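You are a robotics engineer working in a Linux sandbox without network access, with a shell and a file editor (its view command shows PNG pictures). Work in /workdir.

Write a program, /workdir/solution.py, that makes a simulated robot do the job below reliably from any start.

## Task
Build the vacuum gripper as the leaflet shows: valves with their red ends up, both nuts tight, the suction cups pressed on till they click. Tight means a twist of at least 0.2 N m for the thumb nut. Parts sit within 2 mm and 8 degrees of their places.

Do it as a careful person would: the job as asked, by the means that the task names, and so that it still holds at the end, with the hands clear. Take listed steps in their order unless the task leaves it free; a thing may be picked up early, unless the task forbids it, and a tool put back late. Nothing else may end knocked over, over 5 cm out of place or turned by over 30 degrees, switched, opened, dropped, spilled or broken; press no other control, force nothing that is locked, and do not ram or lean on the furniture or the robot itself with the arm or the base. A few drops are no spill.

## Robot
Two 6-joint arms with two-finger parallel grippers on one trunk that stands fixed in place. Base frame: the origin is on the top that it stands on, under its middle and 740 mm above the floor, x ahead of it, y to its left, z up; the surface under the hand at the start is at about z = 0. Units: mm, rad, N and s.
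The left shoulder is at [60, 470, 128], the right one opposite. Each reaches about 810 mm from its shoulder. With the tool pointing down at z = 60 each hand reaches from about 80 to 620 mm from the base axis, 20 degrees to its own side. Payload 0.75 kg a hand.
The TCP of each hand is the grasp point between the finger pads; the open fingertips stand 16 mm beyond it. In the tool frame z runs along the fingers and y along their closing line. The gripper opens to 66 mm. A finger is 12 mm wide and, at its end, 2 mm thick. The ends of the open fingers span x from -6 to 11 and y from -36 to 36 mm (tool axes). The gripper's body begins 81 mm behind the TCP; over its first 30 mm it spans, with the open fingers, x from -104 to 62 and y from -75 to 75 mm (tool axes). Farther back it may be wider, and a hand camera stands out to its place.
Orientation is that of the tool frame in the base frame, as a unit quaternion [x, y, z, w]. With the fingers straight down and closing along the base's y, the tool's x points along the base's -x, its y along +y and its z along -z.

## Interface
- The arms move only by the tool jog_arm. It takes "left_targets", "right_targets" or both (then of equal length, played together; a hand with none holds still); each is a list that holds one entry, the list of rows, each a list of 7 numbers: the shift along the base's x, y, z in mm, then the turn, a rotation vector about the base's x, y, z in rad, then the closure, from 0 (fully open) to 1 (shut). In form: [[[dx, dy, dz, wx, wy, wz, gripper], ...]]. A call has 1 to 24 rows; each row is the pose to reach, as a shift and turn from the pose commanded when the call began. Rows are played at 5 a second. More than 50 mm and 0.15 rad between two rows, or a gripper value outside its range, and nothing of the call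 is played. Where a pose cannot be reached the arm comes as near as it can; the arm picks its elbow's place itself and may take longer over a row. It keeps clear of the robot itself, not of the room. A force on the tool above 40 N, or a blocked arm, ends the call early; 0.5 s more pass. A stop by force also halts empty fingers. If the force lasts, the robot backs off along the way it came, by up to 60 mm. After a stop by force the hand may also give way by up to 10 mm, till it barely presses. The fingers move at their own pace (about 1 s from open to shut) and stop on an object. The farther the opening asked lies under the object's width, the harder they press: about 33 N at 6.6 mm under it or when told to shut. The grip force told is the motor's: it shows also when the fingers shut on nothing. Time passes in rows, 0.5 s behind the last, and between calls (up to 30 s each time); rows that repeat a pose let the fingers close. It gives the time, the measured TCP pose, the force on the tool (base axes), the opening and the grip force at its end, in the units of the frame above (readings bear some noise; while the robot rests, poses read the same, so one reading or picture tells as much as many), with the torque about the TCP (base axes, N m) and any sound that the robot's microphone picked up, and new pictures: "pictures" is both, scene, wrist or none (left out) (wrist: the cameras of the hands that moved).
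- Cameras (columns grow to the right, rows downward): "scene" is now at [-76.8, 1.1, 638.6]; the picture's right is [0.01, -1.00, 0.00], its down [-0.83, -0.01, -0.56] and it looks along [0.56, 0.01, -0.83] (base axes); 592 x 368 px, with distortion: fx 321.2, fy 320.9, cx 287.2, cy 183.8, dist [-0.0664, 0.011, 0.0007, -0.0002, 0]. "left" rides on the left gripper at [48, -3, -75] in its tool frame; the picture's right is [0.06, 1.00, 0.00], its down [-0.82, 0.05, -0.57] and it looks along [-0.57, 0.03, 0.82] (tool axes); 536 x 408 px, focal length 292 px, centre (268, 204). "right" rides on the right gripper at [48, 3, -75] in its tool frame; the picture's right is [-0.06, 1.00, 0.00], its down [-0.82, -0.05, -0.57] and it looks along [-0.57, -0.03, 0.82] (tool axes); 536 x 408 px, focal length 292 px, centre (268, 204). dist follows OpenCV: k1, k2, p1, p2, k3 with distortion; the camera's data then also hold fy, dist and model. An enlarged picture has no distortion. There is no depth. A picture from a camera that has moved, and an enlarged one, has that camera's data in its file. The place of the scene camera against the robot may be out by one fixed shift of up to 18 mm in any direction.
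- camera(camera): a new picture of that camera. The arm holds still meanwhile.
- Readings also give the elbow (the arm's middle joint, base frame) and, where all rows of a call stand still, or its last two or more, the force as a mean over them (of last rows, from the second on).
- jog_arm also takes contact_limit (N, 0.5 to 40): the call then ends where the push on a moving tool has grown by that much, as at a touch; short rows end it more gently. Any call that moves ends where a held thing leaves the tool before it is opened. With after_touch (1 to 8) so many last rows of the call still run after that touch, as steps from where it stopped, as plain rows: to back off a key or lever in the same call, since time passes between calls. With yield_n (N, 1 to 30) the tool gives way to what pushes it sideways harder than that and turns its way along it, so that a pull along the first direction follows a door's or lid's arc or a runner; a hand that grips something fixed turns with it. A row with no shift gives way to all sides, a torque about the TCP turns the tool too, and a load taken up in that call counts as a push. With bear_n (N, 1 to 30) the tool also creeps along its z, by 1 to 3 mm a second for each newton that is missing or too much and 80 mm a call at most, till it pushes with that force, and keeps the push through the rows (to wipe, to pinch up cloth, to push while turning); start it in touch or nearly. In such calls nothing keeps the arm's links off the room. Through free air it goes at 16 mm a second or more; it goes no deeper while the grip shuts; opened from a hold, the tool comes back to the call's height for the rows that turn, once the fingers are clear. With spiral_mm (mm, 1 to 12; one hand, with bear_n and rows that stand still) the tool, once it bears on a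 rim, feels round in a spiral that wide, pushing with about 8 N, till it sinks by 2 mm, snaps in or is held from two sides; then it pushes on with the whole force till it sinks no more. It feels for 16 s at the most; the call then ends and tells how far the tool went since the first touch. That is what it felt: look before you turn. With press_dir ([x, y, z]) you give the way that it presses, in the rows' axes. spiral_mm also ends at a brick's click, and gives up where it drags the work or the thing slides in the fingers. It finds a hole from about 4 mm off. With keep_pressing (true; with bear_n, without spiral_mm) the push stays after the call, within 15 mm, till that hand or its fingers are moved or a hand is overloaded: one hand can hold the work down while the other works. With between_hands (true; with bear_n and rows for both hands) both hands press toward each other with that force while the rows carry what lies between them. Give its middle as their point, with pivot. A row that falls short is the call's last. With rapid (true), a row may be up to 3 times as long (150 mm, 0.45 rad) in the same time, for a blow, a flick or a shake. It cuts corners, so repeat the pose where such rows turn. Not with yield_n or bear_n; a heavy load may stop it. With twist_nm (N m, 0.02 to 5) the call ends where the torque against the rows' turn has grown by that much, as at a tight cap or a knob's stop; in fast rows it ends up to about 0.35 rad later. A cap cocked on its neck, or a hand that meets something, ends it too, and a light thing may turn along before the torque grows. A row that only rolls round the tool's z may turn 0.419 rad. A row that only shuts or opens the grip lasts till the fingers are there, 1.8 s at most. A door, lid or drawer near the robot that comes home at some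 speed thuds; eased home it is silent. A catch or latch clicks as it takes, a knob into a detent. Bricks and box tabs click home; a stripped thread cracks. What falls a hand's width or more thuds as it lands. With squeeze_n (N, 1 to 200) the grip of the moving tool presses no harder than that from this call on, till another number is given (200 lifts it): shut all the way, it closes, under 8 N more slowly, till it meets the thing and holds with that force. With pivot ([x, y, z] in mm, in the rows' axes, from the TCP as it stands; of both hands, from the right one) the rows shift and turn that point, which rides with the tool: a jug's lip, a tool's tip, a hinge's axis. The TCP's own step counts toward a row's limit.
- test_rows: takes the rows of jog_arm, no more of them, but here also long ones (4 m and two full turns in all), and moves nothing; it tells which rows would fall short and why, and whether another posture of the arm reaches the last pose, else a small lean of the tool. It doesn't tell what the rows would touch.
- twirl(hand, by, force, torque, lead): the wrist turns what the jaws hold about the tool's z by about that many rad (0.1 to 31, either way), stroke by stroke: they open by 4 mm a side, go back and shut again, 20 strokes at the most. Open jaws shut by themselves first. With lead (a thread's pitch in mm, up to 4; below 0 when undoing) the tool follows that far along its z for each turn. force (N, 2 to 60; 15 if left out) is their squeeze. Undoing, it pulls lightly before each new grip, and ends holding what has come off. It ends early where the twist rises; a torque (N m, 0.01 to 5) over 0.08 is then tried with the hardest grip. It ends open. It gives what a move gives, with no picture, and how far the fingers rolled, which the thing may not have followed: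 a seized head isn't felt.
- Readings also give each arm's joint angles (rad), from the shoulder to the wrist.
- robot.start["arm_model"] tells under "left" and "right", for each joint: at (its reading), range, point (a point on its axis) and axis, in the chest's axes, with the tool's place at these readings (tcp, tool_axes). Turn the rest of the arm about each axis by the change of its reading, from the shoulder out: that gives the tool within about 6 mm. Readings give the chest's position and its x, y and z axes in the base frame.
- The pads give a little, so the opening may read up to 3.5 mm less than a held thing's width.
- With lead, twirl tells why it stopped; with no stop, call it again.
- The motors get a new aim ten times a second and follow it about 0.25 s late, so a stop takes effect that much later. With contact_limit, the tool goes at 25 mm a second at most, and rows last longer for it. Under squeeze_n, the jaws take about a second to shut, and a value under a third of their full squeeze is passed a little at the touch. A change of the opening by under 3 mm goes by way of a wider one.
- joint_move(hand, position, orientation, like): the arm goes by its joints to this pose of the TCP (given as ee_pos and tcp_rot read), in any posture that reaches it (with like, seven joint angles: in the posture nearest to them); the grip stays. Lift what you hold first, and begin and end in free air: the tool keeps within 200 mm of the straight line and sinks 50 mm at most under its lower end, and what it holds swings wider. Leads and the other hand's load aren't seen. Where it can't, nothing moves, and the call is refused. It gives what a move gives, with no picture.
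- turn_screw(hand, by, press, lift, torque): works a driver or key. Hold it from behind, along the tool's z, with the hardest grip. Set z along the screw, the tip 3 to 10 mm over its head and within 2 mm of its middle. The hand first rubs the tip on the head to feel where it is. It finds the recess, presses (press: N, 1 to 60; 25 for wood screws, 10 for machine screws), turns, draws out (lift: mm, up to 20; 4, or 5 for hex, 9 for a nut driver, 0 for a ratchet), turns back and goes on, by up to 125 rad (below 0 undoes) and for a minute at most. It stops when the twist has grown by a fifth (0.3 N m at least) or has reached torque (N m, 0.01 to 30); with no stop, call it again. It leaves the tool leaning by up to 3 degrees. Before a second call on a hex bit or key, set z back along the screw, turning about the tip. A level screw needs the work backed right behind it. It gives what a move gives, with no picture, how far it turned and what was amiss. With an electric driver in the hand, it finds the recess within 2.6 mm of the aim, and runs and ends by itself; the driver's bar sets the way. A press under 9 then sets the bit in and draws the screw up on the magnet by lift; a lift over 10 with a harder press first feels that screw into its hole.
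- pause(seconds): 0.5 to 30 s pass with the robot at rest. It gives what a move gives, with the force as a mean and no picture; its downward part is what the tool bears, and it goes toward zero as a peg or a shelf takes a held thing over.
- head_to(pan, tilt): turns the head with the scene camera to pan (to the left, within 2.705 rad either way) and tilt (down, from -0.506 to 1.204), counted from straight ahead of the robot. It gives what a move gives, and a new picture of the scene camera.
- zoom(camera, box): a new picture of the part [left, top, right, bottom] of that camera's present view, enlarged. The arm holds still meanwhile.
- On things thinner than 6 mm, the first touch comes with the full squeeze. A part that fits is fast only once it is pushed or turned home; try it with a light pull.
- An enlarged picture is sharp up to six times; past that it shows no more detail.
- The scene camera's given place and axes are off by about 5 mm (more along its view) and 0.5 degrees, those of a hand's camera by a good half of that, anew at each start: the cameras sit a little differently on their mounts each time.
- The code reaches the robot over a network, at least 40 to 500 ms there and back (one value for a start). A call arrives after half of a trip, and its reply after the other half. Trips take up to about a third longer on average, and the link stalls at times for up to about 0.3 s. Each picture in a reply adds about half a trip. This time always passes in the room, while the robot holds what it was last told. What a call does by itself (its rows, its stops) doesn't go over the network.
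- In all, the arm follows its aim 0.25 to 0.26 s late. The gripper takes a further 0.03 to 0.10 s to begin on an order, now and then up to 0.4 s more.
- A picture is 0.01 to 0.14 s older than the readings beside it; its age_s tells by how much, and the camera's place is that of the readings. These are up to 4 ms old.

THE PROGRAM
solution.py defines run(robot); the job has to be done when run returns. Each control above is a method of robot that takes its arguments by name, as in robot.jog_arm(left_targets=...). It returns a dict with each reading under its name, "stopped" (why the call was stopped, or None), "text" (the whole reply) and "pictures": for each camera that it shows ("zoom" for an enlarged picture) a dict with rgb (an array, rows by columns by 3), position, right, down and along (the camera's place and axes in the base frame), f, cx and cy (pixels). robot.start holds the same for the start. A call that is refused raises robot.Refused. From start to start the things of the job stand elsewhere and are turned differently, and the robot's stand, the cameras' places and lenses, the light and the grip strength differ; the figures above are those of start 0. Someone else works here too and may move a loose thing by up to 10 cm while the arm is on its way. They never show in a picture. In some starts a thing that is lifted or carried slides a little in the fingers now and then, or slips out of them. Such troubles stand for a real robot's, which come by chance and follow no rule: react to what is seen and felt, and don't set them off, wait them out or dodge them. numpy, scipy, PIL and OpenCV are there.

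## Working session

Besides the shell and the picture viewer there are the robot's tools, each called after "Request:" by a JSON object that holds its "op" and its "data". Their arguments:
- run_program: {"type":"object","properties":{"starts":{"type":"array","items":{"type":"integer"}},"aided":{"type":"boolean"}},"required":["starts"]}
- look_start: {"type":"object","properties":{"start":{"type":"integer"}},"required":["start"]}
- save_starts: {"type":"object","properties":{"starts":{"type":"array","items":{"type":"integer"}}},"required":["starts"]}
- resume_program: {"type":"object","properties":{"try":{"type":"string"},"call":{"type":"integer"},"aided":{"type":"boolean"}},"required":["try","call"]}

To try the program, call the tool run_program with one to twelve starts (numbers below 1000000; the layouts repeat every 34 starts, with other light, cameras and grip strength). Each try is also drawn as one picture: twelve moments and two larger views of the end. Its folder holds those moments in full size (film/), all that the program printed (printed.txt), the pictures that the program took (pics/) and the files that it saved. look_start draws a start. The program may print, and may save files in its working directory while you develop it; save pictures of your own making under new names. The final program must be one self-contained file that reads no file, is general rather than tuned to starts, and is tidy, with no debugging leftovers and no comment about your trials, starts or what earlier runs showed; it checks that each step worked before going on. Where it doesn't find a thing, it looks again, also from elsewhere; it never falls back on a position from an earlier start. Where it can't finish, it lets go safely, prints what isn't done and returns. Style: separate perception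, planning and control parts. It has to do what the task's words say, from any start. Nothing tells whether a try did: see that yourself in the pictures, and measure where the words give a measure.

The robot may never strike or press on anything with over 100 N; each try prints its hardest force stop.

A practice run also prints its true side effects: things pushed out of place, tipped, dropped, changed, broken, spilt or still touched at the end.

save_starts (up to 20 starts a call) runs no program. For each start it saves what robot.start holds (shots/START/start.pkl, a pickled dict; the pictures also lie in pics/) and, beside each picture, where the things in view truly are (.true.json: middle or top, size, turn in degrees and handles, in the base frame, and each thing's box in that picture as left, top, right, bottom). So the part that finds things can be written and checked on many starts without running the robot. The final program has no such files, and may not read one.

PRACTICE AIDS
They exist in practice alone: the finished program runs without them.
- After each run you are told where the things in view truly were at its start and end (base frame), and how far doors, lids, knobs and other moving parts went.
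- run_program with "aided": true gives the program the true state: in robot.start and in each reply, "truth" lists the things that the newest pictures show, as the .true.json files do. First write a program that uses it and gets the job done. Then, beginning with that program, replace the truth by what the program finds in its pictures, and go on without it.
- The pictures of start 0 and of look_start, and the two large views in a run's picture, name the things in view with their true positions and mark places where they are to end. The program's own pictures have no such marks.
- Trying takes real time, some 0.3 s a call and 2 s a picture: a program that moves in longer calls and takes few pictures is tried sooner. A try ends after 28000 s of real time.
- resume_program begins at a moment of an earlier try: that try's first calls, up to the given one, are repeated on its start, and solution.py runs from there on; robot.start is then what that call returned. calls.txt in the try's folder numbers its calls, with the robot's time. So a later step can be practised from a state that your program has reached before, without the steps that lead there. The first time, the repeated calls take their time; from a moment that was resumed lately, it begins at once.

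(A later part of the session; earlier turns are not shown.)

```bash
cd /workdir && cat src/c3_calibration.py src/d_planning.py
```

```text
class ArmModel:
    """Where the hand and its camera truly are at given joint readings.

    `errors` holds, in units of their likely size, the joints' offsets, their give under the
    arm's weight, and the shift and turn of the camera on its mount.
    """
    LIKELY = np.r_[[0.03] * 6, 0.003, 0.003, 0.02, 0.02, [3.0] * 3, [0.005] * 3]

    def __init__(self, kinematics, read_mount):
        self.kinematics = kinematics
        self.read_mount = read_mount
        self.errors = np.zeros(len(self.LIKELY))
        self.fingers_at = None

    def joint_errors(self, joints):
        errors = self.errors * self.LIKELY
        return errors[:6] + np.r_[0, errors[6:10], 0] * self.kinematics.weight_torques(joints)

    @property
    def mount(self):
        """The camera's pose on the last link."""
        errors = (self.errors * self.LIKELY)[10:]
        return pose_of(self.read_mount[:3, 3] + errors[:3],
                       pose_of(turn=errors[3:])[:3, :3] @ self.read_mount[:3, :3])

    @property
    def finger_shift(self):
        """The grasp point on the last link, as the camera shows it."""
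        return np.zeros(3) if self.fingers_at is None else carry(self.mount, self.fingers_at)

    def last_link(self, joints):
        return self.kinematics.forward(joints + self.joint_errors(joints))

    def camera(self, joints):
        return self.last_link(joints) @ self.mount

    def tool(self, joints):
        return self.last_link(joints) @ pose_of(self.finger_shift)

    def joints_for(self, tool):
        """The readings at which the tool has the given pose; None if it is out of reach."""
        true = self.kinematics.solve(tool @ pose_of(-self.finger_shift))
        return None if true is None else true - self.joint_errors(true - self.joint_errors(true))


def find_fingers(picture, model, opening):
    """Where the grasp point lies in the hand camera's frame; None if the fingers are unclear."""
    view = inverse(model.mount) @ pose_of(model.finger_shift)
    shape = Shape(finger_ends(opening))
    picture = copy.copy(picture)
    picture.covered = np.zeros_like(picture.covered)
    picture.covered[int(picture.project(carry(view, (0, 0, -18)))[1]):] = 1
    spread = np.array([5, 5, 5, 1e-4, 1e-4, 1e-4])
    for reach in (8, 4):
        fit = fit_shape(picture, shape, view, spread, reach, DARK, 0.6)
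        view = fit.view
    return view[:3, 3] if fit.share > 0.4 else None


def whitening(fit, camera):
    """Weights for the shift and turn by which a camera pose misses the one that a fit gives."""
    to_camera = motion_map(shifted(camera @ fit.view, -camera[:3, 3]))
    scatter = to_camera @ np.linalg.inv(fit.information) @ to_camera.T
    return np.linalg.cholesky(np.linalg.inv(scatter + np.diag([0.4] * 3 + [0.002] * 3) ** 2)).T


def calibrate(models, sightings, housing):
    """Sets the arms' errors from sightings (model, joints, fit) of the housing, and gives the
    housing's pose. `housing` is where the scene camera puts it."""
    weights = [whitening(fit, model.camera(joints)) for model, joints, fit in sightings]

    def housing_at(values):
        return upright(*(housing[:2, 3] + 12 * values[:2]), 0, yaw_of(housing) + 0.02 * values[2])

    def misses(values):
        for model, errors in zip(models, np.split(values[3:], len(models))):
            model.errors = errors
        pose = housing_at(values)
        return np.concatenate([values] + [
            weight @ difference(model.camera(joints), pose @ inverse(fit.view))
            for (model, joints, fit), weight in zip(sightings, weights)])

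    start = np.concatenate([np.zeros(3)] + [model.errors for model in models])
    values = least_squares(misses, start, loss="soft_l1", f_scale=3.0, max_nfev=12).x
    misses(values)
    return housing_at(values)


# ======================================================================================
# Planning
# ======================================================================================

FINGERS_DOWN = np.diag([-1.0, 1.0, -1.0])
LONGEST_STRETCH = 0.985     # of the straight arm
HOVER = 40.0                # of the hand over the place where it takes a part
FINGER_GAPS = {7.0: 0.0, 4.0: 2.0, 2.5: 6.0}    # on each side of a part to be taken, and their costs
RELEASE_GAP = 3.0           # on each side of a part that they let go
SEATING_TILT = 0.62         # the most that the fingers lean on a part that goes into its seat
STEEPEST_SLANT = 0.52       # of the line along which the fingers close
TILTS = np.radians([0, 8, -8, 16, -16, 24, -24, 32, -32])
TURNING_TILTS = np.radians([40, -40, 47, -47, 75, -75, 90, -90, 135, -135, 142, -142, 180])


class Setback(Exception):
    """A step has not gone as planned."""


def tool_down(position, yaw, tilt=0.0):
    """The fingers point down and close across `yaw`; a tilt makes them point along it."""
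    return pose_of(position, about_z(yaw) @ FINGERS_DOWN @ about_y(-tilt))


FINGER_POINTS = np.concatenate([surface_points(corners, 6.0) for corners in whole_fingers(0.01)])
BODY_POINTS = np.concatenate([surface_points(corners, 20.0) for corners in HAND_BODY])


def hand_points(opening):
    aside = np.sign(FINGER_POINTS) * (0, min(opening, FULL_OPENING) / 2, 0)
    return np.r_[FINGER_POINTS + aside, BODY_POINTS]


def posture_cost(model, tool):
    """How awkward a pose is for an arm; infinite if the arm can't work there."""
    kinematics, joints = model.kinematics, model.joints_for(tool)
    if joints is None or joints[4] < 0.3 or (
            np.minimum(joints - kinematics.limits[:, 0], kinematics.limits[:, 1] - joints).min()
            < 0.12):
        return np.inf
    stretch = np.cos((joints[2] - kinematics.bend) / 2)
    if stretch > LONGEST_STRETCH:
        return np.inf
    return 30 * max(stretch - 0.92, 0) + 0.15 * abs(joints[5]) + 0.5 * abs(joints[3])


def remoteness(model, point):
    """A rough measure of how hard it is for an arm to work at a point."""
    return (max(length(point[:2] - model.kinematics.shoulder[:2]) - 500, 0) / 100) ** 2


@dataclass
class Hold:
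    """One way to hold a part: the tool's pose in the part's frame, and the width between the
    fingers."""
    tool: np.ndarray
    width: float

    @property
    def tilt(self):
        return np.pi - lean_of(self.tool)


def top_holds(kind, depth):
    """The holds in which a part can go into its seat."""
    for tilt, (side, width) in itertools.product(TILTS, enumerate(kind.widths)):
        level = kind.height - depth + 4 * abs(np.sin(tilt))
        aside = (kind is not NUT) * PAD_MIDDLE + 4 * np.sin(tilt)
        yield Hold(tool_down((0, 0, level), np.pi / 2 * (1 - side), tilt)
                   @ pose_of((-aside, 0, -FINGERTIP)), width)


def side_holds(kind, tilts):
    """The fingers lean far on a part, and take it by its waist or by its collar."""
    grips = [(kind.waist, side, width) for side, width in enumerate(kind.widths)]
    for tilt in tilts:
        by_collar = [(4.0, 0, kind.collar)] if kind.collar and abs(tilt) > 1 else []
        for level, side, width in grips + by_collar:
            yield Hold(tool_down((0, 0, level), np.pi / 2 * (1 - side), tilt)
                       @ pose_of((-PAD_MIDDLE, 0, min(0.25 * width, 9) - FINGERTIP)), width)


def end_holds(kind):
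    """The fingers take a lying part by its two ends."""
    spins = [0] if kind.is_round else np.arange(12) * np.pi / 12
    for spin, side in itertools.product(spins, () if kind.has_thin_rim else (-1, 1)):
        tool = upright(0, 0, kind.height / 2, spin) @ pose_of(turn=(side * np.pi / 2, 0, 0))
        yield Hold(tool @ pose_of((-PAD_MIDDLE, 0, 4 - FINGERTIP)), kind.height)


def like_poses(kind, pose):
    """The poses in which a part looks the same."""
    count = 24 if kind.is_round else 2
    return [pose @ upright(0, 0, 0, 2 * np.pi * k / count) for k in range(count)]


def best_stance(model, hold, poses, gap, obstacles, bound=COLLISION, roll=None):
    """The cost and the pose, among the given ones of a part, in which an arm best holds it.
    The hand must be able to rise from there, and should need to turn little from `roll`."""
    options = []
    for pose in poses:
        tool = pose @ hold.tool
        slant = abs(tool[2, 1])
        if slant < STEEPEST_SLANT and tool[2, 2] < -0.55:
            cost = posture_cost(model, shifted(tool, (0, 0, 30))) + 15 * slant
            if cost < bound:
                cost += posture_cost(model, tool)
            if cost < bound:
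                turn = 0 if roll is None else abs(model.joints_for(tool)[5] - roll)
                options.append((cost + 0.2 * turn, pose))
    best, points = (bound, None), hand_points(hold.width + 2 * gap)
    for cost, pose in sorted(options, key=lambda option: option[0]):
        if cost < best[0]:
            cost += obstacles.crowding(carry(pose @ hold.tool, points))
            best = min(best, (cost, pose), key=lambda option: option[0])
    return best


@dataclass
class Stroke:
    """The wrist's roll from `first` to `last` over a stud, and the tool's pose at the first."""
    first: float
    last: float
    tool: np.ndarray

    def at(self, roll):
        return self.tool @ upright(0, 0, 0, roll - self.first)


def nut_grip(layout, seat):
    """Where the grasp point stays while the fingers run a nut down its stud."""
    return carry(layout.assembly @ seat.pose, (0, 0, 11 + FINGERTIP))


def plan_stroke(model, layout, seat):
    """The widest free roll of the upright tool over a nut's seat; None if that is too little."""
    base = tool_down(nut_grip(layout, seat), 0.0)
    obstacles = layout.obstacles(Part(NUT, layout.assembly @ seat.pose))
    joints = model.joints_for(base)
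    if joints is None:
        return None
    points, run, widest = hand_points(NUT.widths[0] + 12), [], []
    for roll in np.linspace(-2.4, 2.4, 25):
        tool = base @ upright(0, 0, 0, roll - joints[5])
        free = (posture_cost(model, shifted(tool, (0, 0, 25))) < np.inf
                and obstacles.gaps(carry(tool, points)).min() > 5)
        run = run + [(roll, tool)] if free else []
        widest = max(widest, run, key=len)
    return Stroke(widest[0][0], widest[-1][0], widest[0][1]) if len(widest) > 8 else None


def seated_poses(model, hold, layout, seat):
    """The poses in which an arm can bring a part to its seat in a given hold."""
    pose = layout.assembly @ seat.pose
    if seat.kind is not NUT:
        return like_poses(seat.kind, pose) if hold.tilt < SEATING_TILT else []
    if hold.tilt > 0.06 or length(hold.tool[:2, 3]) > 2.5:
        return []
    stroke = plan_stroke(model, layout, seat)
    if stroke is None:
        return []
    return [pose @ upright(0, 0, 0, yaw_of(stroke.tool) - yaw_of(pose @ hold.tool))]


def free_spots(models, layout, part, seat, count=6):
    """Open places on the bench near a part, within easy reach of the arm next to its seat."""
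    spots = np.array([(x, y, 10.0) for x in range(90, 520, 25) for y in range(-400, 401, 25)])
    giver, taker = (min(models.values(), key=lambda model: length(model.kinematics.shoulder - point))
                    for point in (part.middle, (layout.assembly @ seat.pose)[:3, 3]))
    room = layout.obstacles(part).distances(spots)
    costs = [-min(free, 80) / 25 + COLLISION * (free < 35) + length(spot - part.middle) / 250
             + remoteness(giver, spot) + 8 * remoteness(taker, spot)
             for spot, free in zip(spots, room)]
    chosen = []
    for index in np.argsort(costs):
        spot = spots[index] * (1, 1, 0)
        if len(chosen) < count and all(length(spot - other) > 50 for other in chosen) and (
                posture_cost(taker, tool_down(spot + 80 * UP, 0.0)) < np.inf):
            chosen.append(spot)
    return chosen


def is_easy_to_turn(model, part, obstacles):
    """Whether the hand can come at a part slantwise to turn it toward standing, with room to
    spare."""
    tilt = np.radians(40 if part.rest == "lying" else 142)
    poses = like_poses(part.kind, part.pose)
    return any(best_stance(model, hold, poses, 8.0, obstacles, 8.0)[1] is not None
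               for hold in side_holds(part.kind, (tilt, -tilt)))


def bench_poses(models, kind, lean, rest, spots, obstacles):
    """The poses with a given lean in which to put a part down. It drops from there to the lean
    `rest`, in which it must stand or be easy to turn."""
    poses = []
    for spot, (pose, resting) in itertools.product(
            spots, zip(leaning_poses(kind, lean), itertools.cycle(leaning_poses(kind, rest)))):
        part = Part(kind, shifted(resting, spot))
        if rest == 0 or any(is_easy_to_turn(model, part, obstacles) for model in models.values()):
            poses += like_poses(kind, shifted(pose, spot))
    return poses


def destinations(models, layout, part, seat):
    """Where a part may go next, best first: to its seat, or to the bench for a new hold.
    Each is a function that gives the part's poses there for an arm and a hold."""
    yield partial(seated_poses, layout=layout, seat=seat)
    kind = part.kind
    if kind in SMALL_KINDS:
        spots, obstacles = free_spots(models, layout, part, seat), layout.obstacles(part)
        for lean, rest in (0, 0), (0.2, 0), (kind.lying,) * 2, (1.85, kind.lying), (np.pi, np.pi):
            poses = bench_poses(models, kind, lean, rest, spots, obstacles)
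            yield lambda model, hold, poses=poses: poses


@dataclass
class Pickup:
    """How an arm takes a part, which it sees as having the pose `source`, for a seat."""
    arm: str
    part: Part
    source: np.ndarray
    hold: Hold
    gap: float
    seat: Seat


def plan_pickup(models, layout, part, seat):
    """The best way to take a part on toward its seat; None if there is none."""
    kind, obstacles = part.kind, layout.obstacles(part)
    sources = like_poses(kind, part.pose)
    depth = kind.grip_depth if kind is not GASKET else min(kind.grip_depth, part.middle[2] + 1)
    holds = list(top_holds(kind, depth))
    if part.rest != "upright" and kind in SMALL_KINDS:
        holds += [*side_holds(kind, TURNING_TILTS), *end_holds(kind)]
    stances = []
    for hold, name, gap in itertools.product(holds, models, FINGER_GAPS):
        cost, source = best_stance(models[name], hold, sources, gap, obstacles)
        if source is not None:
            lean = max(np.pi - lean_of(source @ hold.tool), min(hold.tilt, SEATING_TILT))
            stances.append((cost + 5 * lean + FINGER_GAPS[gap],
                            Pickup(name, part, source, hold, gap, seat)))
    stances.sort(key=lambda stance: stance[0])
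    for targets in destinations(models, layout, part, seat):
        bound, best = COLLISION, None
        for cost, pickup in stances:
            if cost < bound:
                model = models[pickup.arm]
                placing, target = best_stance(
                    model, pickup.hold, targets(model, pickup.hold), RELEASE_GAP, obstacles,
                    bound - cost, model.joints_for(pickup.source @ pickup.hold.tool)[5])
                if target is not None:
                    bound, best = cost + placing, pickup
        if best is not None:
            return best
    return None


def plan_next_pickup(models, layout, kind):
    """Shares out the loose parts of a kind among their open seats, and plans for the first pair.
    Parts that rest on the assembly come first, then the pairs that need the longest reach.
    None if no hand can take any."""
    parts, seats = [part for part in layout.loose if part.kind is kind], layout.open_seats(kind)
    places = [(layout.assembly @ seat.pose)[:3, 3] for seat in seats]
    effort = np.array([[min(remoteness(model, part.middle) + remoteness(model, place)
                            for model in models.values()) for place in places] for part in parts])
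    blocks = 100 * np.array([[length((part.middle - place)[:2]) < 25 for place in places]
                             for part in parts])
    pairs = zip(*linear_sum_assignment(effort - blocks))
    for row, column in sorted(pairs, key=lambda pair: -(effort + blocks)[pair]):
        pickup = plan_pickup(models, layout, parts[row], seats[column])
        if pickup is not None:
            return pickup
    return None


@dataclass
class Load:
    """A part in a hand."""
    part: Part              # as it lay before it was taken
    seat: Seat
    taken_at: np.ndarray    # the tool's pose
    held: np.ndarray        # its pose in the tool's frame
    width: float
    opening: float          # as read when it was taken
    tries: int = 0          # to bring it over its place
    misses: int = 0         # of its seat
    may_seat: bool = True   # otherwise it is to be put down again

    @property
    def hold(self):
        return Hold(inverse(self.held), self.width)


def plan_placing(models, arm, layout, load, roll):
    """Where an arm puts its load: whether in its seat, and in what pose.
    If there is no better place, the hand goes back to where it took the part."""
    obstacles, part, hold = layout.obstacles(), load.part, load.hold
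    for rank, targets in enumerate(destinations(models, layout, part, load.seat)):
        if rank > 0 or load.may_seat:
            _, target = best_stance(models[arm], hold, targets(models[arm], hold), RELEASE_GAP,
                                    obstacles, roll=roll)
            if target is not None:
                return rank == 0, target
    back = Part(part.kind, load.taken_at @ load.held)
    return False, shifted(back.pose, (part.foot - back.foot) * UP)


def plan_view(models, layout, point, height):
    """The arm and the tool's pose with which to look down on a point."""
    best, obstacles = (COLLISION, None, None), layout.obstacles()
    poses = [upright(*point[:2], height, yaw) for yaw in np.arange(12) * np.pi / 6]
    for tilt, (name, model) in itertools.product(TILTS[TILTS >= 0], models.items()):
        hold = Hold(tool_down((0, 0, 0), 0, tilt) @ pose_of((0.3 * height, 0, 0)), FULL_OPENING)
        cost, pose = best_stance(model, hold, poses, 0, obstacles, best[0] - 5 * tilt)
        if pose is not None:
            best = (cost + 5 * tilt, name, pose @ hold.tool)
    return best[1:]


def within_reach(model, tool):
    """The joints for a pose, drawn in toward the shoulder as far as the arm's length needs."""
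    inward = unit((model.kinematics.shoulder - tool[:3, 3]) * (1, 1, 0))
    for distance in range(0, 400, 4):
        joints = model.joints_for(shifted(tool, distance * inward))
        if joints is not None and np.cos((joints[2] - model.kinematics.bend) / 2) < 0.993:
            return joints
    raise Setback("a pose lies beyond the arm's reach")


def straight_path(model, start, goal, step, turn_step=0.1):
    """Joints along a straight line of the tool."""
    change = difference(goal, start)
    count = int(max(length(change[:3]) / step, length(change[3:]) / turn_step)) + 1
    return [within_reach(model, between(start, goal, k / count)) for k in range(1, count + 1)]


def plan_route(model, joints, goal, points, obstacles, step):
    """Joints along a way that rises, crosses over everything and comes down on the goal.
    `points` lie on the hand and on what it holds."""
    start = model.tool(joints)
    hangs = max(pose[2, 3] - carry(pose, points)[:, 2].min() for pose in (start, goal))
    best = (-np.inf, None)
    for level, draw_in in itertools.product((60, 80, 105, 150), (0, 60, 140)):
        tops = [shifted(pose, (0, 0, max(level + hangs - pose[2, 3], 0))) for pose in (start, goal)]
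        first, last = (within_reach(model, top) for top in tops)
        count = int(max(length(tops[1][:3, 3] - tops[0][:3, 3]) / step * 1.2,
                        abs(last - first).max() / 0.1)) + 1
        across = []
        for share in np.linspace(0, 1, count + 1):
            pose = model.tool(first + share * (last - first))
            inward = unit((model.kinematics.shoulder - pose[:3, 3]) * (1, 1, 0))
            pose[:3, 3] += draw_in * np.sin(np.pi * share) * inward
            pose[2, 3] = tops[0][2, 3] + share * (tops[1][2, 3] - tops[0][2, 3])
            across.append(pose)
        room = min(obstacles.gaps(carry(pose, points)).min() for pose in across)
        if room > best[0] + 1:
            best = (room, tops, across)
        if room >= 17:
            break
    _, tops, across = best
    return (straight_path(model, start, tops[0], step)
            + [within_reach(model, pose) for pose in across]
            + [within_reach(model, tops[1])] + straight_path(model, tops[1], goal, 0.6 * step))
```

```bash
cd /workdir && cat src/e_control.py
```

```text
# ======================================================================================
# Control
# ======================================================================================

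class Arm:
    """Moves one arm to true poses, making up for the friction and the sag of its joints."""
    MOST_ROWS = 24

    def __init__(self, robot, name):
        self.robot, self.name = robot, name
        start = robot.start
        self.kinematics = Kinematics(start["arm_model"][name], np.array(start[f"{name}_ee_pos"]))
        self.clicked = False
        self.read(start)
        self.command = self.kinematics.forward(self.joints)
        picture = Picture(start["pictures"][name])
        self.tone = picture.tone
        self.model = ArmModel(self.kinematics, inverse(self.command) @ picture.read_pose)
        self.slack = np.zeros(6)    # -1 to 1: how far each joint's friction is wound up
        self.closure = 0.0
        self.load = None
        self.parked = False

    def read(self, reply):
        joints = self.kinematics.from_reading(reply[f"{self.name}_joint angles"])
        jacobian = self.kinematics.jacobian(joints)[:3]
        miss = reply[f"{self.name}_ee_pos"] - self.kinematics.forward(joints)[:3, 3]
        self.joints = joints + jacobian.T @ np.linalg.solve(jacobian @ jacobian.T + 1e5 * np.eye(3),
                                                            miss)
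        self.opening = reply[f"{self.name}_gripper_width"]
        self.push = reply[f"{self.name}_ft_force"][2]
        self.twist = -self.kinematics.forward(joints)[:3, 2] @ reply[f"{self.name}_moment"]
        self.clicked |= any(line.startswith("heard") and ("snap" in line or "click" in line)
                            for line in reply.get("text", "").splitlines())
        self.reply = reply  # dev

    @property
    def tool(self):
        return self.model.tool(self.joints)

    def _sag_and_play(self, joints):
        load = self.kinematics.weight_torques(joints)
        return (-0.0022 * load * (0, 1, 1, 0, 0, 0),
                np.array([0.002, 0.004 + 0.0014 * abs(load[1]), 0.008, 0.0023, 0.003, 0.0023]))

    def _aim(self, joints, slack):
        """The pose to command so that the joints come to rest at the given readings."""
        sag, play = self._sag_and_play(joints)
        return joints + sag + play * slack

    def jog(self, rows, **options):
        """Plays rows of shifts and turns from the commanded pose. Tells why it was stopped."""
        targets = [[*map(float, row), self.closure] for row in rows]
        reply = self.robot.jog_arm(**{f"{self.name}_targets": [targets]}, **options)
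        self.read(reply)
        self.command = pose_of(self.command[:3, 3] + rows[-1][:3],
                               pose_of(turn=rows[-1][3:])[:3, :3] @ self.command[:3, :3])
        if reply["stopped"]:
            self.command, self.slack = self.kinematics.forward(self.joints), np.zeros(6)
        return reply["stopped"]

    def follow(self, path):
        """Goes along a list of joint readings."""
        aim = self._aim(self.joints, self.slack)
        self.command, self.parked = self.kinematics.forward(aim), False
        aims, joints, slack = [], self.joints, self.slack
        for point in path:
            slack = np.clip(slack + (point - joints) / 0.001, -1, 1)
            goal = self._aim(point, slack)
            step = difference(self.kinematics.forward(goal), self.kinematics.forward(aim))
            count = int(max(length(step[:3]) / 46, length(step[3:]) / 0.125)) + 1
            aims += list(np.linspace(aim, goal, count + 1)[1:])
            aim, joints = goal, point
        for batch in np.array_split(aims, -(-len(aims) // self.MOST_ROWS)):
            stopped = self.jog([difference(self.kinematics.forward(aim), self.command)
                                for aim in batch])
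            if stopped:
                raise Setback(f"the {self.name} arm was stopped: {stopped}")
        sag, play = self._sag_and_play(self.joints)
        self.slack = np.clip(0.5 * slack + 0.5 * (aim - sag - self.joints) / play, -1, 1)

    def move(self, goal, step=15.0):
        """Goes straight to a pose of the tool, by `step` mm a row."""
        self.follow(straight_path(self.model, self.tool, goal, step))

    def rise(self, height, step=15.0):
        self.move(shifted(self.tool, height * UP), step)

    def height_over(self, goal):
        return self.tool[2, 3] - goal[2, 3]

    def settle(self, goal, sideways=0.7, upward=1.5):
        """Corrects the tool's pose until it is near enough to the goal."""
        for _ in range(5):
            miss = difference(self.tool, goal)
            if length(miss[:2]) < sideways and abs(miss[2]) < upward and length(miss[3:]) < 0.008:
                break
            self.move(goal, 8.0)

    def lower(self, goal, lowest, force, step=3.0):
        """Goes down over a pose in short moves, until it is `lowest` above it, something clicks,
        the fingers move or something holds it up against the force. Gives the height left."""
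        self.clicked, stalls, opening = False, 0, self.opening
        height = self.height_over(goal)
        while (height > lowest and not self.clicked and abs(self.opening - opening) < 1.5
               and stalls < (1 if self.push > force else 5)):
            aim = max(height - step, lowest - 1.5)
            self.move(shifted(goal, aim * UP), step)
            stalls = stalls + 1 if self.height_over(goal) > (height + aim) / 2 else 0
            height = self.height_over(goal)
            trace("     lower", difference(self.tool, goal)[:3], self.reply[self.name + "_ft_force"], self.opening, stalls)
        return height

    def is_held_down(self):
        """Pulls up lightly. Tells whether what is in the hand is fast; if not, the hand rises."""
        start = self.tool
        for _ in range(3):
            before = self.tool
            self.rise(4.5, 4.5)
            trace("     pulled", self.height_over(before), self.push)
            if self.push < -6 and self.height_over(before) < 2.7:
                return True
        return self.height_over(start) < 2

    def roll(self, angle, place, **options):
        """Rolls the hand fast about its own axis while it makes for a place. That shakes the
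        joints free of their friction. Tells why it was stopped."""
        shift = self._resting_command() + place - self.tool[:3, 3] - self.command[:3, 3]
        count = int(abs(angle) / 0.4) + 1
        row = np.r_[shift, angle * self.command[:3, 2]]
        stopped = self.jog([row * k / count for k in range(1, count + 1)], **options)
        self.slack = np.zeros(6)
        if self.closure < 1 and not stopped:
            self.command[:3, 3] = self._resting_command()
        return stopped

    def _resting_command(self):
        return self.kinematics.forward(self._aim(self.joints, 0))[:3, 3]

    def set_opening(self, opening):
        """The fingers go to this opening with the next move."""
        self.closure = float(np.clip(1 - opening / FULL_OPENING, 0, 1))

    def open_to(self, opening):
        self.set_opening(opening)
        self.jog([np.zeros(6)])

    def grip(self, force, width):
        """Shuts the fingers. Tells whether they have met something of the given width."""
        self.closure = 1.0
        self.jog([np.zeros(6)], squeeze_n=float(force))
        return -4.5 < self.opening - width < 2.0

    def look(self):
        """A picture of the hand's camera, with the fingers left out."""
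        picture = Picture(self.robot.camera(camera=self.name)["pictures"][self.name], self.tone)
        picture.pose = self.model.camera(self.joints)
        picture.cover(Shape(whole_fingers(self.opening + 1)), self.tool,
                      22 if self.model.fingers_at is None else 4)
        return picture

    def hide_in(self, picture):
        """Leaves the arm out of a picture of another camera."""
        picture.cover(Shape(bulk=(*whole_fingers(self.opening), *HAND_BODY)), self.tool, 8)
        _, _, points = self.kinematics.links(self.joints)
        cube = block(0, 0, 80, 80, -40, 40)
        picture.cover(Shape(bulk=[np.r_[cube + points[k], cube + points[k + 1]] for k in (1, 2)]),
                      np.eye(4))


class Cell:
    """Takes the arms about the bench, and keeps the layout up to date with the cameras."""
    PARKING = 245.0, 0.2, 280.0     # of each hand: distance from its shoulder, bearing, height
    HEAD_POSES = (0.0, 1.0), (0.25, 0.95), (-0.25, 0.95)
    CALIBRATION_VIEWS = ((0, 0.45, 130), (-1.5, 0.1, 110), (0, 0, 90), (1.5, 0, 90),
                         (0.7, -0.3, 110))      # yaw, tilt and distance from the housing

    def __init__(self, robot):
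        self.robot = robot
        self.arms = {name: Arm(robot, name) for name in ("left", "right")}
        self.models = {name: arm.model for name, arm in self.arms.items()}
        self.layout = Layout(trunk_shape([arm.kinematics.shoulder for arm in self.arms.values()]))
        self.head_poses = list(self.HEAD_POSES)
        self.scene = None
        self.scene_correction = None
        self.mistaken = []      # sightings that a close look has not borne out

    # ---- moving about

    def travel(self, arm, goal):
        """Takes a hand to a pose, over everything in between, with the other one out of the way."""
        for other in self.arms.values():
            if other is not arm:
                self.park(other)
        change = difference(goal, arm.tool)
        if length(change[:2]) < 12 and length(change[3:]) < 0.15:
            arm.move(goal)
        else:
            self._cross(arm, goal)

    def park(self, arm):
        if not arm.parked:
            distance, bearing, height = self.PARKING
            x, y, _ = arm.kinematics.shoulder
            bearing *= -np.sign(y)
            self._cross(arm, tool_down((x + distance * np.cos(bearing),
                                        y + distance * np.sin(bearing), height), bearing))
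            arm.parked = True

    def _cross(self, arm, goal):
        points, step = hand_points(max(arm.opening, FULL_OPENING * (1 - arm.closure))), 40.0
        if arm.load:
            kind = arm.load.part.kind
            corners = kind.shape.corners[ConvexHull(kind.shape.corners).vertices]
            points = np.r_[points, carry(arm.load.held, surface_points(corners, 12.0))]
            step = 40.0 if kind in SMALL_KINDS else 25.0
        arm.follow(plan_route(arm.model, arm.joints, goal, points, self.layout.obstacles(), step))

    def view_of(self, point, height):
        """A hand camera's picture of a point from above; None if no hand gets there."""
        name, pose = plan_view(self.models, self.layout, point, height)
        if name is None:
            return None
        self.arms[name].set_opening(FULL_OPENING)
        self.travel(self.arms[name], pose)
        return self.arms[name].look()

    # ---- the scene camera

    def _zoom(self, box):
        box = np.clip(box, 0, np.tile(self.scene.size, 2))
        reply = self.robot.zoom(camera="scene", box=box.tolist())
        return Picture(reply["pictures"]["zoom"], self.scene.tone)

    def _placed(self, picture):
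        if self.scene_correction is not None:
            picture.pose = self.scene_correction @ picture.read_pose
        for arm in self.arms.values():
            arm.hide_in(picture)
        return picture

    def overview(self):
        """An enlarged picture of the whole bench, with the arms out of the way."""
        for arm in self.arms.values():
            self.park(arm)
        size = np.tile(self.scene.size, 2)
        return self._placed(stitched([self._zoom(size * (x, y, x + 0.44, y + 0.44))
                                      for x in (0.07, 0.47) for y in (0.13, 0.52)]))

    def close_up(self):
        """An enlarged picture of the assembly."""
        pixels = self.scene.pixel(carry(self.layout.assembly, block(0, 0, 270, 150, 0, 70)))
        return self._placed(self._zoom(np.r_[pixels.min(axis=0), pixels.max(axis=0)]))

    # ---- getting started

    def calibrate(self):
        """Shows the housing to all cameras, to learn where the hands and the cameras truly are.
        Gives an overview."""
        layout = self.layout
        pan, tilt = self.head_poses[0]
        self.head_poses.append(self.head_poses.pop(0))
        self.scene = Picture(self.robot.head_to(pan=pan, tilt=tilt)["pictures"]["scene"])
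        picture = self.overview()
        first = find_anywhere(picture, HOUSING, 0.0)
        if not is_sure(first):
            raise Setback("the housing isn't in view")
        layout.assembly = levelled(picture.pose @ first.view)
        layout.furniture = find_furniture(picture)
        self._calibrate_arms()
        picture = self.overview()
        pose = upright(*(picture.pose @ first.view)[:3, 3], yaw_of(layout.assembly))
        _, fit = fit_part(picture, HOUSING, pose, (12, 12, 12, 0.009, 0.009, 0.009), 8)
        trace("scene", difference(fit.view, first.view) * [1, 1, 1, 57, 57, 57], fit.matched, fit.visible)
        if not is_sure(fit) or length(difference(fit.view, first.view)[:2]) > 4:
            raise Setback("the housing has been moved")
        self.scene_correction = layout.assembly @ inverse(fit.view) @ inverse(picture.read_pose)
        for view in (picture, self.scene):
            view.pose = self.scene_correction @ view.read_pose
        return picture

    def _calibrate_arms(self):
        layout, shots = self.layout, []
        middle = carry(layout.assembly, (0, 0, RIM_LEVEL))
        for arm in self.arms.values():
            outward = middle - arm.kinematics.shoulder
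            for yaw, tilt, distance in self.CALIBRATION_VIEWS:
                pose = tool_down(middle, np.arctan2(outward[1], outward[0]) + yaw, tilt)
                self.travel(arm, pose @ pose_of((0, 0, -distance)))
                shots.append((arm, arm.joints, arm.look()))
        for extent in (60, 15):
            sightings = []
            for arm, joints, picture in shots:
                picture.pose = arm.model.camera(joints)
                fit = find_near(picture, HOUSING, layout.assembly, extent)
                if is_sure(fit, 150):
                    sightings.append((arm.model, joints, fit))
            layout.assembly = calibrate(list(self.models.values()), sightings, layout.assembly)
        for arm in self.arms.values():
            spots = [find_fingers(picture, arm.model, FULL_OPENING)
                     for owner, _, picture in shots if owner is arm]
            spots = [spot for spot in spots if spot is not None]
            if not spots or sum(model is arm.model for model, _, _ in sightings) < 4:
                raise Setback(f"the {arm.name} hand's camera doesn't see clearly")
            arm.model.fingers_at = np.median(spots, axis=0)
            trace("errors", len(sightings), arm.model.errors * arm.model.LIKELY * np.r_[[57] * 6, [1e3] * 4, 1, 1, 1, [57] * 3], arm.model.finger_shift)

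    # ---- finding things

    def survey(self):
        """Takes stock of the bench with the scene camera."""
        layout = self.layout
        picture = self.calibrate() if self.scene_correction is None else self.overview()
        layout.furniture, layout.loose = find_furniture(picture), []
        self._take_stock(picture, (GASKET, PLATE))
        self._find_assembly(without(picture, layout.loose + layout.exposed))
        layout.stands = find_stands(without(picture, layout.built + layout.loose, layout.furniture))
        self._take_stock(picture, SMALL_KINDS)
        trace("survey", " ".join("%s%s%d" % (p.kind.name[:3], "" if p.rest == "upright" else "(" + p.rest + ")", 100 * p.score) for p in layout.loose), len(layout.stands), len(layout.furniture))
        show("survey", picture, *[(p.kind.shape, picture.view_of(p.pose)) for p in layout.loose + layout.built])

    def _take_stock(self, picture, kinds):
        layout = self.layout
        carried = [arm.load.part.kind for arm in self.arms.values() if arm.load]
        for kind in kinds:
            count = len(layout.open_seats(kind)) - carried.count(kind)
            found = find_parts(picture, kind, layout) if count else []
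            if kind in SMALL_KINDS and sum(part.score > 0.62 for part in found) < count:
                found = find_parts(picture, kind, layout, raised=True)
            layout.loose += self._credible(found)[:count]

    def _credible(self, parts):
        """The sightings, which count less for each time that a close look hasn't borne them out."""
        for part in parts:
            part.score -= 0.2 * sum(map(part.is_near, self.mistaken))
        return sorted((part for part in parts if part.score > 0.4), key=lambda part: -part.score)

    def _find_assembly(self, picture):
        layout, top = self.layout, self.layout.top
        if any(length((part.pose - layout.assembly)[:2, 3]) < 90 for part in layout.loose):
            return
        fit = find_near(picture, top.kind, layout.assembly @ top.pose, 15)
        if not is_sure(fit):
            fit = find_anywhere(picture, top.kind, top.pose[2, 3])
        if not is_sure(fit):
            raise Setback("the assembly isn't in view")
        pose = levelled(picture.pose @ fit.view)
        if top.kind is not HOUSING and abs(wrap(yaw_of(pose) - yaw_of(layout.assembly))) > np.pi / 2:
            pose = pose @ upright(0, 0, 0, np.pi)
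        layout.assembly = pose

    def locate_assembly(self, picture, point):
        """Brings the assembly's pose up to date. Gives how far the picture shows a point on it
        to be from where it was expected."""
        layout, top = self.layout, self.layout.top
        picture = without(picture, layout.exposed)
        expected = layout.assembly @ top.pose
        pose, fit = fit_part(picture, top.kind, expected, (2, 2, 2, 0.008, 0.008, 0.012), 9)
        if fit.share < 0.8:
            other = find_near(picture, top.kind, expected, 15, spread=(4, 4, 2, 0.008, 0.008, 0.03))
            if other.matched > fit.matched:
                pose, fit = picture.pose @ other.view, other
        shift = carry(pose @ inverse(expected), point) - point
        trace("   assembly", shift, round(57 * wrap(yaw_of(pose) - yaw_of(expected)), 2), fit.matched, fit.visible)
        show("assembly", picture, (top.kind.shape, fit.view))
        if fit.share < 0.55:
            raise Setback("the assembly isn't where it was")
        turn = turn_about(point, wrap(yaw_of(pose) - yaw_of(expected)) * UP)
        layout.assembly = shifted(turn @ layout.assembly, shift * (1, 1, 0))
        return shift

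    def inspect(self, part, picture):
        """Brings the pose of a loose part up to date from a hand camera's picture."""
        layout = self.layout
        layout.loose.remove(part)
        found = picture and find_again(picture, part, layout)
        if not found:
            self.mistaken.append(part)
            raise Setback(f"the {part.kind.name} isn't where it was seen")
        layout.loose.append(found)
        return found

    def search(self, kind, near):
        """Looks for a kind of part with the hands' cameras, outward from a point."""
        spots = [np.array((x, y)) for x in (130, 320, 500) for y in (-400, -200, 0, 200, 400)]
        spots.sort(key=lambda spot: length(spot - near[:2]))
        for spot in [near, self.layout.assembly[:3, 3]] + spots:
            picture = self.view_of(spot, 150.0)
            found = find_parts(picture, kind, self.layout, raised=True) if picture else []
            found = [part for part in self._credible(found) if part.score > 0.55]
            if found:
                self.layout.loose.append(found[0])
                return
        self.mistaken = []
        raise Setback(f"the {kind.name} is nowhere to be seen")
```

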